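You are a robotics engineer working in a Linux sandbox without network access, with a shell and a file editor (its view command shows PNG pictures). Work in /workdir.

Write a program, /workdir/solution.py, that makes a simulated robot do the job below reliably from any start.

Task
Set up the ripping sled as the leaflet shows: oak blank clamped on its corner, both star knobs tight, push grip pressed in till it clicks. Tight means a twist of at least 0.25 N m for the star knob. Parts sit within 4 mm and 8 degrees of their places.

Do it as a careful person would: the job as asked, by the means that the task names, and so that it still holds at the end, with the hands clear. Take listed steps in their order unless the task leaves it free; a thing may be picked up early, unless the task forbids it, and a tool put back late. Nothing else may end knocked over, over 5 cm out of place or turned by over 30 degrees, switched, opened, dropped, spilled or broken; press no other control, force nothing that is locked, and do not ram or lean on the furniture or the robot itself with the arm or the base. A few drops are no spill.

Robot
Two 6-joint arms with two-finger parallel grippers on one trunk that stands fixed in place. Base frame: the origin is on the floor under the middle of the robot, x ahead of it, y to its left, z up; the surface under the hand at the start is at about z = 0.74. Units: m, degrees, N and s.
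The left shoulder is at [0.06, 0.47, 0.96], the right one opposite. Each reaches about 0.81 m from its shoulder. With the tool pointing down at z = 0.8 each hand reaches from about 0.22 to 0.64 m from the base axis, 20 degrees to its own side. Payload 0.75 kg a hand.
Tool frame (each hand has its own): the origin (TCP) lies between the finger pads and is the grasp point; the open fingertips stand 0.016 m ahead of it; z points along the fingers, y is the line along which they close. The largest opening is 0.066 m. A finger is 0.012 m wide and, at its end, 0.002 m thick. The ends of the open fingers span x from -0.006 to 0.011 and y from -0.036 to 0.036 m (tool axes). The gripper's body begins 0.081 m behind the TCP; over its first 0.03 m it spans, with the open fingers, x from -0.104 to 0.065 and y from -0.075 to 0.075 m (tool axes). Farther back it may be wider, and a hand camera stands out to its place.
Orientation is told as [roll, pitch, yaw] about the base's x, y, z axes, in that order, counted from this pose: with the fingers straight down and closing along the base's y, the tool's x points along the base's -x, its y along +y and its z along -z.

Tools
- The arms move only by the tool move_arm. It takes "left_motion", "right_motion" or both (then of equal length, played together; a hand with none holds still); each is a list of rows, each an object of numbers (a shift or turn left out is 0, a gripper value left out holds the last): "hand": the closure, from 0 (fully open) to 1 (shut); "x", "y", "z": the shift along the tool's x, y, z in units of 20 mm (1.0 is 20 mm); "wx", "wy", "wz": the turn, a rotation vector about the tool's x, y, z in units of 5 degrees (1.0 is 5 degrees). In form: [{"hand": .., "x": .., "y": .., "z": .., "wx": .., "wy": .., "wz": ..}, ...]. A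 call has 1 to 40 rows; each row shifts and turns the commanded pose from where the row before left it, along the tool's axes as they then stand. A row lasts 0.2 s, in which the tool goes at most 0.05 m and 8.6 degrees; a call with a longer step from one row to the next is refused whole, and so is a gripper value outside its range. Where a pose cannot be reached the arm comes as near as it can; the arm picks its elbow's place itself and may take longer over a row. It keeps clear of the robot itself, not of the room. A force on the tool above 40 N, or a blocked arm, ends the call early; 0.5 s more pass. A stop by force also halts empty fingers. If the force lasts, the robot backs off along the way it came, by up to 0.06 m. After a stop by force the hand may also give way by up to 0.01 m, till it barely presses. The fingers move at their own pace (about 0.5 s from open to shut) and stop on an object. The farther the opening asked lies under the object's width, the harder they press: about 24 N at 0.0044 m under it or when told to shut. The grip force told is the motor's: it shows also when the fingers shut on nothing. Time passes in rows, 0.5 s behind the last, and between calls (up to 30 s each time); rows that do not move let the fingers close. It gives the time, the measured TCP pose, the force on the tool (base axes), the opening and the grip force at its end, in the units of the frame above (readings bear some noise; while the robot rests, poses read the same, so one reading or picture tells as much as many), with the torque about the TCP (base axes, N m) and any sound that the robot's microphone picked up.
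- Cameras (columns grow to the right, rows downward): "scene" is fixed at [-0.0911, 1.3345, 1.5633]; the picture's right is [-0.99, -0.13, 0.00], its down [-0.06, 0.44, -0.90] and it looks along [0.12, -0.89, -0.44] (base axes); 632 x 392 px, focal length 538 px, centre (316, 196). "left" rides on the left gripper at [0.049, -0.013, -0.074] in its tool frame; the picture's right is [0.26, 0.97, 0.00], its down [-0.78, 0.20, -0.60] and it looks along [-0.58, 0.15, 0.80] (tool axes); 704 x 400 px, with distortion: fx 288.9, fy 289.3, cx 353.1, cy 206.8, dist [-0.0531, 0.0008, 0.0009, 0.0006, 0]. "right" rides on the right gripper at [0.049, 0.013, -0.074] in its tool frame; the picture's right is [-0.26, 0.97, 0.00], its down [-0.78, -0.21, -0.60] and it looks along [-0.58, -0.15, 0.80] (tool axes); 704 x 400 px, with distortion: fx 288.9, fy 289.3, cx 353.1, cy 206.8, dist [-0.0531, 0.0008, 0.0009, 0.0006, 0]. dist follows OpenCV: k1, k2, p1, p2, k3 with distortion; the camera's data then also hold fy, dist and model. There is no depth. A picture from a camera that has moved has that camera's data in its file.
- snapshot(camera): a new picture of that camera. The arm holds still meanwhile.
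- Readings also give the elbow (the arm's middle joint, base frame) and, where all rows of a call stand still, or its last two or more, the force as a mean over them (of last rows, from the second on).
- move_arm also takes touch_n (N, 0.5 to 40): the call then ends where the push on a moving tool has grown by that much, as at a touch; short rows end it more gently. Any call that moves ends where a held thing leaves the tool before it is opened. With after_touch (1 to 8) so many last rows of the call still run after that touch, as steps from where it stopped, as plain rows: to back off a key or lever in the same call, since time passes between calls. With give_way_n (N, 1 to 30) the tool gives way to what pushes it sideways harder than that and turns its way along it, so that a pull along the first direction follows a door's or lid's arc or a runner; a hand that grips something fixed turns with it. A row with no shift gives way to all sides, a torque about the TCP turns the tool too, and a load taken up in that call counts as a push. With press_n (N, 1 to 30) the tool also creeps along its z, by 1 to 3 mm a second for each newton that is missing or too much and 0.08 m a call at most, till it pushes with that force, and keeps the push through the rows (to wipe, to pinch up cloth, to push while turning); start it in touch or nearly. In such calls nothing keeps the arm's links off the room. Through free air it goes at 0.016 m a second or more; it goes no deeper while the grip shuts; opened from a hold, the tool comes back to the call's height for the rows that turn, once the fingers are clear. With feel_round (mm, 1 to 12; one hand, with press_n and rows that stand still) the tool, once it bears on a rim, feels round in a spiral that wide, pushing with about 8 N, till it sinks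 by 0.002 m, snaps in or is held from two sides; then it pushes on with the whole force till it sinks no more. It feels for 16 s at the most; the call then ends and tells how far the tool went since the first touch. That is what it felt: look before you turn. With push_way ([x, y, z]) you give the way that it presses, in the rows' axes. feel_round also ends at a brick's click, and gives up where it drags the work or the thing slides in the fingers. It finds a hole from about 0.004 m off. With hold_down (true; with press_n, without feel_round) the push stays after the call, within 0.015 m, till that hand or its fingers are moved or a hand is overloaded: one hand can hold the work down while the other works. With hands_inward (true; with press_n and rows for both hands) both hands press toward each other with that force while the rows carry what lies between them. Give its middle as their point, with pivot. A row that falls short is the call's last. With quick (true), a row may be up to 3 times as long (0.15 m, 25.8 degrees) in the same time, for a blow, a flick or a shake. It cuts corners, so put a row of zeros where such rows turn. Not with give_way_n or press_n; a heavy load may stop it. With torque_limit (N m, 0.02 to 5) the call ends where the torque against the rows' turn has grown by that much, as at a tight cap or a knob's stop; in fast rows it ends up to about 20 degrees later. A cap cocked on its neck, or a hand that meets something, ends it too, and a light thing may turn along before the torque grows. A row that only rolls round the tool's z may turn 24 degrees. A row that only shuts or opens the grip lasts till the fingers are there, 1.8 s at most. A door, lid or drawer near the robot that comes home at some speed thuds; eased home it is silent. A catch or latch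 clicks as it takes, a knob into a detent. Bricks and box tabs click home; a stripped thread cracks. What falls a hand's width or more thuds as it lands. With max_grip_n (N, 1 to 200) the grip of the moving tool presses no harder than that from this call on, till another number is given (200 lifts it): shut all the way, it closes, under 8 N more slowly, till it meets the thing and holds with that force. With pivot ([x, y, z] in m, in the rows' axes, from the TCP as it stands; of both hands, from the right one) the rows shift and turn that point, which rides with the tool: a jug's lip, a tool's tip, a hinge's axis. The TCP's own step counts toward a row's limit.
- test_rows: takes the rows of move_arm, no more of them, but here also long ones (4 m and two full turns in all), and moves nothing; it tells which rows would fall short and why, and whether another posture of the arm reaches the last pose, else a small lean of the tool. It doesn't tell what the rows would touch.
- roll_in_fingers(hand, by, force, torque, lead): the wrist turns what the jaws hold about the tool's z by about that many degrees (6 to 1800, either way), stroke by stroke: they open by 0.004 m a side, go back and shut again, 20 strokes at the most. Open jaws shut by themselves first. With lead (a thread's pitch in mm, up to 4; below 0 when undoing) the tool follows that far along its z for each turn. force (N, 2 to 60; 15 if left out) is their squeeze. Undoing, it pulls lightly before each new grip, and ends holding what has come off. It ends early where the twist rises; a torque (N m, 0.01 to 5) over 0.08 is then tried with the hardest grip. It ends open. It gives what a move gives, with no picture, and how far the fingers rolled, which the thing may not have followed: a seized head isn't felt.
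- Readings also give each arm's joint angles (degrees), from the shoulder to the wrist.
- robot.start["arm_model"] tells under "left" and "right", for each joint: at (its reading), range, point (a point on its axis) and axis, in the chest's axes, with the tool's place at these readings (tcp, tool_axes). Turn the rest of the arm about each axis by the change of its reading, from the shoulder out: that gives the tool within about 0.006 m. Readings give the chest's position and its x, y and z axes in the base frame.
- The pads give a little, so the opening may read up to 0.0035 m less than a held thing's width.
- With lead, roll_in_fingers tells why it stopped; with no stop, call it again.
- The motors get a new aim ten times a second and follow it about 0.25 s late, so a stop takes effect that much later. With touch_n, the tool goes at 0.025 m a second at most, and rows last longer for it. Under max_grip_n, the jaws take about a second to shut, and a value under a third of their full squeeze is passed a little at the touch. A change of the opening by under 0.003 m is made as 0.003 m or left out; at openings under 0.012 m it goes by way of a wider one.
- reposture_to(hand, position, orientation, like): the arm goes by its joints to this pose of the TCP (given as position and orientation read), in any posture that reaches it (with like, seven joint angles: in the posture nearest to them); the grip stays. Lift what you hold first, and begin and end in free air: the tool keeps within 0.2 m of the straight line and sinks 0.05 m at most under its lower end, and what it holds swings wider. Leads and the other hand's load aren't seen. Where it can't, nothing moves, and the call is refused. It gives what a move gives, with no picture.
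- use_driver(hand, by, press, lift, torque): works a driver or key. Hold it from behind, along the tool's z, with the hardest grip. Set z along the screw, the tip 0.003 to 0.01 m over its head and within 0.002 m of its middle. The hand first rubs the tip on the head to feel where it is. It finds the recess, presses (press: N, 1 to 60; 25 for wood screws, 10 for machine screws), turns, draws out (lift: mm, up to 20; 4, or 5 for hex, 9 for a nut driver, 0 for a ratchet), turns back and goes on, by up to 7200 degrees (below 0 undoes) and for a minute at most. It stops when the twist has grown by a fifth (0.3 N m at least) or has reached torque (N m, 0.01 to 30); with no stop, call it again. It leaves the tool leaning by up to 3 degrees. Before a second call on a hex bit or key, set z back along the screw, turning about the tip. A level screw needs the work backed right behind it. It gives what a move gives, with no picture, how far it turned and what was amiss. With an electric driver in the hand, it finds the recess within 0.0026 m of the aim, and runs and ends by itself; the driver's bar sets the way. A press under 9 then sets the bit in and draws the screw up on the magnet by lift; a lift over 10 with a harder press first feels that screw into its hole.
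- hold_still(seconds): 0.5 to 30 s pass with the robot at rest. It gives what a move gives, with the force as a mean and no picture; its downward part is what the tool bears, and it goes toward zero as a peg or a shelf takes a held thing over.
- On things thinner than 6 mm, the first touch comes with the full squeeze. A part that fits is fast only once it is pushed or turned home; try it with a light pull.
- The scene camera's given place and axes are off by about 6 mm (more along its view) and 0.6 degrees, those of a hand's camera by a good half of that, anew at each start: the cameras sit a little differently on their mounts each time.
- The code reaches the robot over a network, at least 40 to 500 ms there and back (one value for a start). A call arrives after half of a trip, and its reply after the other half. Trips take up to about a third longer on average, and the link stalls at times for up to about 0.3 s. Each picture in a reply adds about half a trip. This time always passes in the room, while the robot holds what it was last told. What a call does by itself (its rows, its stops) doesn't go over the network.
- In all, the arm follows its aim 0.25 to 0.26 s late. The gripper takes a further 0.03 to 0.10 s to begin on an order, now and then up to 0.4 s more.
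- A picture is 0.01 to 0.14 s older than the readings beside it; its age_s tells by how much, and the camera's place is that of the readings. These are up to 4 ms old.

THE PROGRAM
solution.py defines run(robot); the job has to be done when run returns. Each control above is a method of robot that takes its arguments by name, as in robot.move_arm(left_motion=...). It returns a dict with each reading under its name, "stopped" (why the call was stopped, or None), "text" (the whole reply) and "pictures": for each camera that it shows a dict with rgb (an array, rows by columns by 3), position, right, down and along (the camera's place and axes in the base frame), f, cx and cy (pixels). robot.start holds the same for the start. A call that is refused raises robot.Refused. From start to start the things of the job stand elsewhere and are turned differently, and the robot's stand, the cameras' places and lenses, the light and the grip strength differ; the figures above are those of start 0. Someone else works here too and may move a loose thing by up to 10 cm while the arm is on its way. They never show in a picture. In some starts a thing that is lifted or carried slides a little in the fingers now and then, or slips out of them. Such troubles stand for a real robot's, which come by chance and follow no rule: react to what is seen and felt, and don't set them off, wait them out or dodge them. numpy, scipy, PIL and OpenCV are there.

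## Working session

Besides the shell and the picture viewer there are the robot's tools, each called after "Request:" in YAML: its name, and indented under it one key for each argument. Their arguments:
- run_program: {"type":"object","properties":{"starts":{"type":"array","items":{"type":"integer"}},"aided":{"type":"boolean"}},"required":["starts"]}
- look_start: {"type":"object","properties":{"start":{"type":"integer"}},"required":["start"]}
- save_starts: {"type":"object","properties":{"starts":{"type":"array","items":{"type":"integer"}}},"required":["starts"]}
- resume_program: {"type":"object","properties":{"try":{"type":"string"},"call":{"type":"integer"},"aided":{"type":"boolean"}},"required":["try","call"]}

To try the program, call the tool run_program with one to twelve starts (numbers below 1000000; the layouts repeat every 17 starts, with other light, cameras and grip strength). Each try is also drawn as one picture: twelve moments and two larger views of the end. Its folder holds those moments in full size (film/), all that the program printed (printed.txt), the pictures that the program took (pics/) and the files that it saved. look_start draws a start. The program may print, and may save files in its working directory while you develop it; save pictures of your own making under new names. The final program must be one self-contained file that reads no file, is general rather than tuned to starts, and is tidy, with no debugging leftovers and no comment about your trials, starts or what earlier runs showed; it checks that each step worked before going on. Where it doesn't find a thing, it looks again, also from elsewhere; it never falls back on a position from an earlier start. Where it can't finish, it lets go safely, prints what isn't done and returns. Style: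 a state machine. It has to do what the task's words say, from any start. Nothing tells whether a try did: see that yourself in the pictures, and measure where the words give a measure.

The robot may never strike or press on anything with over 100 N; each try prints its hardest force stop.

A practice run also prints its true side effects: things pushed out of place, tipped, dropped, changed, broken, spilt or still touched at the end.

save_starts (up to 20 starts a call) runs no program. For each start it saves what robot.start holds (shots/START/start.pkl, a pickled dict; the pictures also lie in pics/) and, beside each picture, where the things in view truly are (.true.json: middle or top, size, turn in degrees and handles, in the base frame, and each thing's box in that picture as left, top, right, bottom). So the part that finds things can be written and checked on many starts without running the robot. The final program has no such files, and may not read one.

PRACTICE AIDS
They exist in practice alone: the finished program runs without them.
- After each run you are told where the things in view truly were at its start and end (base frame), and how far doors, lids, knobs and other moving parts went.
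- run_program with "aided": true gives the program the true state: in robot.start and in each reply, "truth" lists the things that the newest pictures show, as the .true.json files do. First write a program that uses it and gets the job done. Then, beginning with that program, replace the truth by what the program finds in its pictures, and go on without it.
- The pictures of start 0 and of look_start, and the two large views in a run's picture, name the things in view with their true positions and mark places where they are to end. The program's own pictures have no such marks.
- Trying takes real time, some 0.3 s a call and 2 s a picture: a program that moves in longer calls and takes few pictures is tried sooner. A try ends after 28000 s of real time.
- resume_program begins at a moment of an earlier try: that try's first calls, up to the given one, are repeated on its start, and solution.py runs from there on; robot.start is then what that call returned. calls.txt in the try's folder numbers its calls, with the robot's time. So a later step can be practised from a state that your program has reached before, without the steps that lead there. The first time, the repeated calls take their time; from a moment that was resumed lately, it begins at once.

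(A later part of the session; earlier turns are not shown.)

```bash
cd /workdir && ls -la . src runs | head -120 && wc -l src/*
```

```text
.:
total 220
drwxr-xr-x  8 agent agent  4096 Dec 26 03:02 .
drwxr-xr-x 22 root  root   4096 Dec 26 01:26 ..
-rw-r--r--  1 agent agent  2859 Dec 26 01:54 armfit.py
-rw-r--r--  1 agent agent  3545 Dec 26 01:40 base.py
-rw-r--r--  1 agent agent   605 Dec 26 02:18 build.py
-rw-r--r--  1 agent agent  1281 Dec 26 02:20 cal13.py
-rw-r--r--  1 agent agent  1225 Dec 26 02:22 col.py
-rw-r--r--  1 agent agent  1834 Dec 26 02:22 dev.py
-rw-r--r--  1 agent agent  1883 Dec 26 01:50 fingerfit.py
-rw-r--r--  1 agent agent  8372 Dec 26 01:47 fitlib.py
-rw-r--r--  1 agent agent  1235 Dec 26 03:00 jl.py
-rw-r--r--  1 agent agent  1373 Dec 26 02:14 lay.py
-rw-r--r--  1 agent agent   621 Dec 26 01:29 mont.py
-rw-r--r--  1 agent agent  3130 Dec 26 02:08 old_h_plan.py
-rw-r--r--  1 agent agent  4595 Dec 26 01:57 partfit.py
drwxr-xr-x  2 agent agent  4096 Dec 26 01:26 pics
-rwxr-xr-x  1 agent agent    74 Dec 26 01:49 py
drwxr-xr-x 35 agent agent  4096 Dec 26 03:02 runs
drwxr-xr-x 19 agent agent  4096 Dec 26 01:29 shots
-rw-r--r--  1 agent agent  1087 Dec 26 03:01 show.py
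-rw-r--r--  1 agent agent  2166 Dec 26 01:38 sledfit.py
-rw-r--r--  1 agent agent  1292 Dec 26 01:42 sledm.py
-rw-r--r--  1 agent agent 42071 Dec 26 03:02 solution.py
drwxr-xr-x  2 agent agent  4096 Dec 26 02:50 src
drwxr-xr-x  3 agent agent  4096 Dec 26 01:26 start0
-rw-r--r--  1 agent agent   510 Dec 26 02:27 t1.py
-rw-r--r--  1 agent agent  1056 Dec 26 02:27 t2.py
-rw-r--r--  1 agent agent  2465 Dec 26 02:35 t3.py
-rw-r--r--  1 agent agent  1521 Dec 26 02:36 t4.py
-rw-r--r--  1 agent agent   991 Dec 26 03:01 t5.py
-rw-r--r--  1 agent agent  1586 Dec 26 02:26 tfind.py
drwxr-xr-x  2 agent agent  4096 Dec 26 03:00 v
-rw-r--r--  1 agent agent  1145 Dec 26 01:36 vis.py
-rw-r--r--  1 agent agent  1015 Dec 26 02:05 x1.py
-rw-r--r--  1 agent agent   827 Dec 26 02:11 x2.py
-rw-r--r--  1 agent agent  1716 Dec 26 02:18 x3.py
-rw-r--r--  1 agent agent  1427 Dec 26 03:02 x4.py
-rw-r--r--  1 agent agent 12904 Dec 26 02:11 xlib.py

runs:
total 140
drwxr-xr-x 35 agent agent 4096 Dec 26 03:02 .
drwxr-xr-x  8 agent agent 4096 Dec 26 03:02 ..
drwxr-xr-x  3 agent agent 4096 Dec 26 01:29 002_start1
drwxr-xr-x  4 agent agent 4096 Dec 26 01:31 003_start0
drwxr-xr-x  4 agent agent 4096 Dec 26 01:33 004_start0
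drwxr-xr-x  4 agent agent 4096 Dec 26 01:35 005_start0
drwxr-xr-x  4 agent agent 4096 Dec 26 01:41 006_start0
drwxr-xr-x  4 agent agent 4096 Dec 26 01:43 007_start0
drwxr-xr-x  4 agent agent 4096 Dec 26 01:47 008_start0
drwxr-xr-x  4 agent agent 4096 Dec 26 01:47 008_start10
drwxr-xr-x  4 agent agent 4096 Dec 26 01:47 008_start3
drwxr-xr-x  4 agent agent 4096 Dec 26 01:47 008_start6
drwxr-xr-x  4 agent agent 4096 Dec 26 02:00 009_start0
drwxr-xr-x  4 agent agent 4096 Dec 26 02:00 009_start3
drwxr-xr-x  4 agent agent 4096 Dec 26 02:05 010_start3
drwxr-xr-x  4 agent agent 4096 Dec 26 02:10 011_start0
drwxr-xr-x  4 agent agent 4096 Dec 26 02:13 012_start0
drwxr-xr-x  4 agent agent 4096 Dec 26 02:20 013_start0
drwxr-xr-x  4 agent agent 4096 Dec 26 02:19 013_start1
drwxr-xr-x  4 agent agent 4096 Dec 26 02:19 013_start10
drwxr-xr-x  4 agent agent 4096 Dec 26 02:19 013_start11
drwxr-xr-x  4 agent agent 4096 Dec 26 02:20 013_start2
drwxr-xr-x  4 agent agent 4096 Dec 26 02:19 013_start3
drwxr-xr-x  4 agent agent 4096 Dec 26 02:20 013_start4
drwxr-xr-x  4 agent agent 4096 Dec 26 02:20 013_start5
drwxr-xr-x  4 agent agent 4096 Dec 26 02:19 013_start6
drwxr-xr-x  4 agent agent 4096 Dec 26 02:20 013_start7
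drwxr-xr-x  4 agent agent 4096 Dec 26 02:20 013_start8
drwxr-xr-x  4 agent agent 4096 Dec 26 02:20 013_start9
drwxr-xr-x  4 agent agent 4096 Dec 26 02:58 014_start16
drwxr-xr-x  4 agent agent 4096 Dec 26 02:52 014_start2
drwxr-xr-x  4 agent agent 4096 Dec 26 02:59 014_start7
drwxr-xr-x  4 agent agent 4096 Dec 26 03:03 015_start0
drwxr-xr-x  4 agent agent 4096 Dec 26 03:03 015_start17
drwxr-xr-x  4 agent agent 4096 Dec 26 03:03 015_start34

src:
total 128
drwxr-xr-x 2 agent agent  4096 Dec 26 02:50 .
drwxr-xr-x 8 agent agent  4096 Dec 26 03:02 ..
-rw-r--r-- 1 agent agent  2448 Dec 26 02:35 a_geom.py
-rw-r--r-- 1 agent agent  5142 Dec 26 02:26 b_shape.py
-rw-r--r-- 1 agent agent  8563 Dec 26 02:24 c_view.py
-rw-r--r-- 1 agent agent  2572 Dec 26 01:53 d_hand.py
-rw-r--r-- 1 agent agent  7637 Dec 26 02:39 e_parts.py
-rw-r--r-- 1 agent agent 14387 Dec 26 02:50 f_arm.py
-rw-r--r-- 1 agent agent  4800 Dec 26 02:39 g_space.py
-rw-r--r-- 1 agent agent 10680 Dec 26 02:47 h_find.py
-rw-r--r-- 1 agent agent  9814 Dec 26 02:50 i_plan.py
-rw-r--r-- 1 agent agent 20495 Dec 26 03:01 j_rig.py
-rw-r--r-- 1 agent agent  5922 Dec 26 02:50 k_job.py
-rw-r--r-- 1 agent agent  2308 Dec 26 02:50 z_dev.py
  109 src/a_geom.py
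  119 src/b_shape.py
  164 src/c_view.py
   54 src/d_hand.py
  175 src/e_parts.py
  291 src/f_arm.py
   97 src/g_space.py
  202 src/h_find.py
  179 src/i_plan.py
  372 src/j_rig.py
  142 src/k_job.py
   34 src/z_dev.py
 1938 total
```

```bash
cd /workdir && cat src/a_geom.py src/f_arm.py
```

```text
import functools
import itertools
import math

import cv2
import numpy as np
from scipy.spatial.transform import Rotation

MM = 0.001
DEG = math.pi / 180
UP = np.array([0.0, 0.0, 1.0])


# ---------------------------------------------------------------- rigid motions

def rot(vector):
    return cv2.Rodrigues(np.asarray(vector, float))[0]


def rot_x(a):
    c, s = math.cos(a), math.sin(a)
    return np.array([[1, 0, 0], [0, c, -s], [0, s, c]])


def rot_y(a):
    c, s = math.cos(a), math.sin(a)
    return np.array([[c, 0, s], [0, 1, 0], [-s, 0, c]])


def rot_z(a):
    c, s = math.cos(a), math.sin(a)
    return np.array([[c, -s, 0], [s, c, 0], [0, 0, 1]])


def rotvec(R):
    v = np.array([R[2, 1] - R[1, 2], R[0, 2] - R[2, 0], R[1, 0] - R[0, 1]]) / 2
    s, c = math.sqrt(v @ v), (R[0, 0] + R[1, 1] + R[2, 2] - 1) / 2
    if c < -0.9:
        return Rotation.from_matrix(R).as_rotvec()
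    return v if s < 1e-9 else v * math.atan2(s, c) / s


def frame(R=None, p=(0, 0, 0)):
    T = np.eye(4)
    if R is not None:
        T[:3, :3] = R
    T[:3, 3] = p
    return T


def shift(x=0.0, y=0.0, z=0.0):
    return frame(None, (x, y, z))


def inv(T):
    return frame(T[:3, :3].T, -T[:3, :3].T @ T[:3, 3])


def apply(T, points):
    return np.asarray(points, float) @ T[:3, :3].T + T[:3, 3]


def nudge(step):
    """The small motion given as three shifts and a rotation vector."""
    return frame(rot(step[3:]), step[:3])


def gap(A, B):
    """The small motion, in A's axes, that takes A to B."""
    D = inv(A) @ B
    return np.r_[D[:3, 3], rotvec(D[:3, :3])]


def skew(v):
    return np.array([[0, -v[2], v[1]], [v[2], 0, -v[0]], [-v[1], v[0], 0]])


def adjoint(T):
    """Maps a small motion from T's own axes into those that T is given in."""
    A = np.zeros((6, 6))
    A[:3, :3] = A[3:, 3:] = T[:3, :3]
    A[:3, 3:] = skew(T[:3, 3]) @ T[:3, :3]
    return A


def spread(*sigmas):
    """A covariance from three deviations in millimetres and three in degrees."""
    return np.diag((np.array(sigmas, float) * [MM, MM, MM, DEG, DEG, DEG]) ** 2)


def norm(v):
    return float(np.linalg.norm(v))


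def unit(v):
    v = np.asarray(v, float)
    return v / np.maximum(np.linalg.norm(v, axis=-1, keepdims=True), 1e-12)


def wrap(a, period=2 * math.pi):
    return (a + period / 2) % period - period / 2


def heading(v):
    return math.atan2(v[1], v[0])


def circle(count):
    return np.arange(count) * 2 * math.pi / count
from e_parts import *


# ---------------------------------------------------------------- the arms

UPPER_ARM = (0.05955, 0.3)
FOREARM = 0.3
HAND = 0.2
CRANK = math.atan2(*UPPER_ARM)
DOWN = np.diag([-1.0, 1.0, -1.0])
JOINTS = [0, 1, 3, 4, 5, 6]
# How far an arm may truly be from its readings: its stand's shift and tilt, its joints' zeros, its camera's seat.
ARM_ERRORS = np.r_[mm(6, 6, 3), np.array([0.4, 0.4, 1.5, 1, 1, 4, 2, 4]) * DEG, mm(0.6, 0.6, 0.6), [0.15 * DEG] * 3]
FRICTION = np.array([0.25, 1.1, 0.45, 0.3, 0.35, 0.3]) * DEG
LOG = dict(calls=[], pics=[], count=0)  #dev


class Trouble(Exception):
    """A step that didn't work out."""


def spin(axis, angles):
    """Turns about the y (1) or z (2) axis, one matrix for each angle."""
    R = np.zeros(np.shape(angles) + (3, 3))
    a, b = (2, 0) if axis == 1 else (0, 1)
    R[..., axis, axis] = 1
    R[..., a, a] = R[..., b, b] = np.cos(angles)
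    R[..., b, a] = np.sin(angles)
    R[..., a, b] = -np.sin(angles)
    return R


class Arm:
    """One arm: where it reads, where it was told to be, and how far its readings are from the truth."""

    def __init__(self, robot, side):
        self.robot, self.side = robot, side
        start, model = robot.start, robot.start["arm_model"][side]
        self.sign = math.copysign(1, model["axis"][0][2])
        self.shoulder = np.array(start["chest position"]) + model["point"][1]
        self.limits = np.radians(np.array(model["range"])[JOINTS])
        self.errors = np.zeros(len(ARM_ERRORS))
        self.note(start)
        picture = start["pictures"][side]
        axes = Rotation.from_matrix(np.array([picture["right"], picture["down"], picture["along"]]).T).as_matrix()
        self.seat = inv(self.chain(self.q)) @ frame(axes, picture["position"])
        self.aim = self.q.copy()
        self.hand = 0.0

    def note(self, reply):
        self.reply = reply
        turn = Rotation.from_euler("xyz", self.read("orientation"), degrees=True).as_matrix() @ DOWN
        self.q = self.solve(frame(turn, self.read("position")))[0]
        self.width = float(self.read("width"))

    def read(self, name):
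        return np.array(self.reply[f"{self.side}_{name}"], float)

    def chain(self, q):
        """The tool's pose at these joint angles, as the robot reckons it."""
        q = np.asarray(q)
        upper = spin(2, self.sign * q[..., 0]) @ spin(1, q[..., 1])
        fore = upper @ spin(1, q[..., 2])
        tool = fore @ spin(2, self.sign * q[..., 3]) @ spin(1, q[..., 4]) @ spin(2, self.sign * q[..., 5])
        T = np.zeros(q.shape[:-1] + (4, 4))
        T[..., :3, :3], T[..., 3, 3] = tool, 1
        T[..., :3, 3] = self.shoulder + upper @ [UPPER_ARM[0], 0, UPPER_ARM[1]] + FOREARM * fore[..., 2] + HAND * tool[..., 2]
        return T

    def solve(self, T):
        """The joint angles for a pose as the robot reckons it, and the reach to spare in metres."""
        wrist = T[..., :3, 3] - HAND * T[..., :3, 2] - self.shoulder
        out, far, upper = np.hypot(wrist[..., 0], wrist[..., 1]), np.linalg.norm(wrist, axis=-1), math.hypot(*UPPER_ARM)
        bend = np.arccos(np.clip((far ** 2 - upper ** 2 - FOREARM ** 2) / (2 * upper * FOREARM), -1, 1))
        lift = np.arctan2(out, wrist[..., 2]) - np.arctan2(FOREARM * np.sin(bend), upper + FOREARM * np.cos(bend)) - CRANK
        swing = np.arctan2(wrist[..., 1], wrist[..., 0])
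        M = np.swapaxes(spin(2, swing) @ spin(1, lift + bend + CRANK), -1, -2) @ T[..., :3, :3]
        q = [self.sign * swing, lift, bend + CRANK, self.sign * np.arctan2(M[..., 1, 2], M[..., 0, 2]),
             np.arccos(np.clip(M[..., 2, 2], -1, 1)), self.sign * np.arctan2(M[..., 2, 1], -M[..., 2, 0])]
        return np.stack(q, -1), upper + FOREARM - far

    def stand(self, errors):
        return shift(*self.shoulder) @ nudge(np.r_[errors[:5], 0]) @ shift(*-self.shoulder)

    def pose(self, q=None, errors=None):
        """The tool's true pose."""
        errors = self.errors if errors is None else errors
        return self.stand(errors) @ self.chain((self.q if q is None else q) + errors[5:11])

    def camera(self, q=None, errors=None):
        errors = self.errors if errors is None else errors
        return self.pose(q, errors) @ self.seat @ nudge(errors[11:])

    def joints(self, T):
        """The readings at which the tool truly has this pose, and the reach to spare."""
        q, spare = self.solve(inv(self.stand(self.errors)) @ T)
        return q - self.errors[5:11], spare

    def room(self, q):
        """How far these joint angles keep from their limits and from the wrist's dead point."""
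        left = np.minimum(q - self.limits[:, 0], self.limits[:, 1] - q)
        return np.minimum((left * [1, 5, 1, 1, 1, 1]).min(-1), q[..., 4])

    def sag(self, q):
        """How far the soft joints hang beyond their aim under the arm's weight."""
        hand = math.sin(q[1] + q[2] + q[4])
        return np.array([0, 1.1 + 0.5 * hand, 0.4, 0, 0.5 * hand - 0.1, 0]) * DEG

    def sync(self):
        """Sets the commanded pose anew, at the pose that is read."""
        aim = self.q - self.sag(self.q)
        T = self.chain(aim)
        angles = Rotation.from_matrix(T[:3, :3] @ DOWN).as_euler("xyz", degrees=True)
        self.note(self.robot.reposture_to(hand=self.side, position=T[:3, 3].tolist(), orientation=angles.tolist(),
                                          like=np.insert(np.degrees(aim), 2, 0).tolist()))
        self.aim = aim
        LOG["count"] += 1  #dev
        LOG["calls"].append(dict(n=LOG["count"], tag="sync", side=self.side, aim=self.aim, q=self.q, sag=self.sag(self.q), reply=self.reply, options={}))  #dev

    def play(self, aims, hand=None, **options):
        """Sends one row for each set of joint angles. Only a call with options may be stopped; it tells if it was."""
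        self.hand = self.hand if hand is None else float(np.clip(hand, 0, 1))
        for first in range(0, len(aims), 40):
            chunk = list(aims[first:first + 40])
            poses = self.chain(np.array([self.aim] + chunk))
            steps = [gap(a, b) / [0.02, 0.02, 0.02, 5 * DEG, 5 * DEG, 5 * DEG] for a, b in zip(poses, poses[1:])]
            rows = [dict(zip(("x", "y", "z", "wx", "wy", "wz"), step.tolist()), hand=self.hand) for step in steps]
            self.note(self.robot.move_arm(**{self.side + "_motion": rows}, **options))
            self.aim = self.q.copy() if self.reply["stopped"] else np.array(chunk[-1])
            LOG["count"] += 1  #dev
            LOG["calls"].append(dict(n=LOG["count"], tag=__import__("sys")._getframe(1).f_code.co_name, side=self.side, aim=self.aim, q=self.q, sag=self.sag(self.q), reply=self.reply, options=options))  #dev
            if self.reply["stopped"] and not options:
                raise Trouble(self.reply["stopped"])
            if self.reply["stopped"]:
                return True
        return False

    def route(self, corners, pace):
        """Joint angles through the corners from the present aim, at so many metres a row at most, eased at both ends."""
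        corners = np.array([self.aim] + list(corners))
        fine = np.vstack([corners[:1]] + [np.linspace(a, b, 25)[1:] for a, b in zip(corners, corners[1:])])
        poses = self.chain(fine)
        moved = np.linalg.norm(np.diff(poses[:, :3, 3], axis=0), axis=1)
        turned = np.linalg.norm(np.diff(poses[:, :3, :3], axis=0), axis=(1, 2)) / math.sqrt(2)
        turned = np.maximum(turned, 0.7 * np.abs(np.diff(fine, axis=0)).max(1))
        rows = np.r_[0, np.cumsum(np.maximum(moved / pace, turned / min(7.5 * DEG, pace / 0.08)) + 1e-9)]
        count = math.ceil(rows[-1] + 0.5) + 1
        speeds = np.minimum(np.minimum(np.arange(count) + 0.5, count - np.arange(count) - 0.5) / 1.5, 1)
        while rows[-1] > speeds.sum():
            speeds = np.insert(speeds, len(speeds) // 2, 1)
        at = np.cumsum(speeds) / speeds.sum() * rows[-1]
        return np.stack([np.interp(at, rows, joint) for joint in fine.T], 1)

    def move(self, *corners, pace=0.035, **options):
        """Goes through these joint readings, allowing for sag and friction."""
        aims = [q + self.lead(q, q - last, -self.sag(q)) for last, q in zip((self.q,) + corners, corners)]
        return self.play(self.route(aims, pace), **options)

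    def lead(self, q, step, lead):
        """How far the aim has to be ahead of the joints for them to follow this step at once."""
        way = np.sign(step)
        lacking = np.maximum(0.8 * FRICTION - way * (lead + self.sag(q)), 0)
        return lead + way * lacking * np.minimum(np.abs(step) / (0.2 * DEG), 1)

    def follow(self, poses, pace, **options):
        """Goes through poses that lie close together, each joint taking up its friction as it sets off."""
        q, aims = self.q, []
        lead = np.clip(self.aim - q + self.sag(q), -2 * FRICTION, 2 * FRICTION) - self.sag(q)
        for goal in self.joints(np.array(poses))[0]:
            if np.abs(goal - q).max() > 0.6:
                raise Trouble("the wrist would swing round")
            lead = self.lead(q, goal - q, lead)
            aims += [q + lead, goal + lead]
            q = goal
        return self.play(self.route(aims, pace), **options)

    def glide(self, goal, pace=0.012, **options):
        """Goes to a pose in a straight line."""
        start = self.pose()
        way = gap(start, goal)
        count = int(max(norm(way[:3]) / 0.015, norm(way[3:]) / 0.1)) + 1
        return self.follow([start @ nudge(way * (k + 1) / count) for k in range(count)], pace, **options)

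    def settle(self, goal, point, across, height, tries=7):
        """Edges a point of the tool toward where it is at the goal, to within so much; gives what is left."""
        def miss(q):
            pose = self.pose(q)
            return np.r_[apply(goal, point) - apply(pose, point), rotvec(goal[:3, :3] @ pose[:3, :3].T)]

        weights = 1 / np.r_[mm(0.3, 0.3, 0.3 * height / across), np.radians([0.8, 0.8, 0.5])]
        for _ in range(tries):
            left = miss(self.q)
            if norm(left[:2]) < across and abs(left[2]) < height and norm(left[3:]) < 1.5 * DEG:
                break
            rate = np.array([left - miss(self.q + 1e-4 * joint) for joint in np.eye(6)]).T / 1e-4
            freedom = np.radians([0.25, 0.1 if abs(left[2]) < 5 * MM else 1, 0.4, 1.5, 1.5, 2])
            step = np.linalg.lstsq(np.vstack([rate * weights[:, None], np.diag(1 / freedom)]),
                                   np.r_[left * weights, np.zeros(6)], rcond=None)[0].clip(-2 * DEG, 2 * DEG)
            slack = self.aim - self.q + self.sag(self.q)
            step = np.clip(slack + step, -2.5 * FRICTION - np.abs(step), 2.5 * FRICTION + np.abs(step)) - slack
            self.play([self.aim + step / 2, self.aim + step])
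        return miss(self.q)[:3]

    def press(self, force, **options):
        """Pushes straight down with so many newtons."""
        self.play([self.aim] * 3, press_n=force, push_way=(-self.pose()[2, :3]).tolist(), **options)
        self.aim = self.q.copy()

    def grip(self, width, rows=3):
        self.play([self.aim] * rows, hand=1 - width / OPEN)


class Sight:
    """A picture together with the readings at which it was taken."""

    def __init__(self, arm, picture):
        self.arm, self.q, self.width = arm, arm.q.copy(), arm.width
        self.view = View(picture)

    def mask(self):
        self.view.free, self.view.fields = free_pixels(self.view, self.arm.seat, self.width), {}
        return self

    def unmask(self):
        self.view.free, self.view.fields = np.ones_like(self.view.free), {}
        return self

    @property
    def camera(self):
        return self.arm.camera(self.q)


class Gauge:
    """A Kalman filter over both arms' errors and the sled's pose, fed with sightings of the sled."""

    SCATTER = spread(0.25, 0.25, 0.25, 0.06, 0.06, 0.06)

    def __init__(self, arms, sled):
        self.arms, self.origin = list(arms), sled
        self.first = np.diag(np.r_[ARM_ERRORS, ARM_ERRORS, mm(50, 50, 10), 0.1 * DEG, 0.1 * DEG, 15 * DEG] ** 2)
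        self.cov = self.first.copy()
        self.set(np.zeros(len(self.cov)))

    def set(self, state):
        self.state = state
        self.sled = self.origin @ nudge(state[-6:])
        for arm in self.arms:
            arm.errors = state[self.part(arm)]

    def pose(self):
        return self.sled

    def part(self, arm):
        first = self.arms.index(arm) * len(ARM_ERRORS)
        return slice(first, first + len(ARM_ERRORS))

    def predict(self, arm, q):
        """The sled's pose in the camera's frame, and how it changes with the state."""
        def seen(state):
            return inv(arm.camera(q, state[self.part(arm)])) @ self.origin @ nudge(state[-6:])

        pose, size = seen(self.state), len(self.state)
        rate = np.zeros((6, size))
        for k in [*range(size)[self.part(arm)], *range(size - 6, size)]:
            rate[:, k] = gap(pose, seen(self.state + 1e-5 * np.eye(size)[k])) / 1e-5
        return pose, rate

    def doubt(self, sight):
        rate = self.predict(sight.arm, sight.q)[1]
        return rate @ self.cov @ rate.T + self.SCATTER

    def learn(self, sightings, afresh=False):
        """Takes in (arm, readings, sled's pose in the camera's frame, information on it) for some pictures."""
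        before = np.zeros(len(self.state)) if afresh else self.state
        for _ in range(4 if afresh else 1):
            info = np.linalg.inv(self.first if afresh else self.cov)
            pull = info @ (before - self.state)
            for arm, q, seen, told in sightings:
                pose, rate = self.predict(arm, q)
                weight = told @ np.linalg.inv(np.eye(6) + self.SCATTER @ told)
                info, pull = info + rate.T @ weight @ rate, pull + rate.T @ weight @ gap(pose, seen)
            self.set(self.state + np.linalg.solve(info, pull))
        self.cov = np.linalg.inv(info)

    def anchor(self):
        """From now on all places are told in the frame in which the sled is where it now seems to be."""
        self.cov = self.cov - self.cov[:, -6:] @ np.linalg.solve(self.cov[-6:, -6:] + 1e-10 * np.eye(6), self.cov[-6:])

    def loosen(self, metres, angle):
        """Allows for the sled having been moved on the table."""
        self.cov[-6:, -6:] += np.diag([metres ** 2, metres ** 2, 0, 0, 0, angle ** 2])
```

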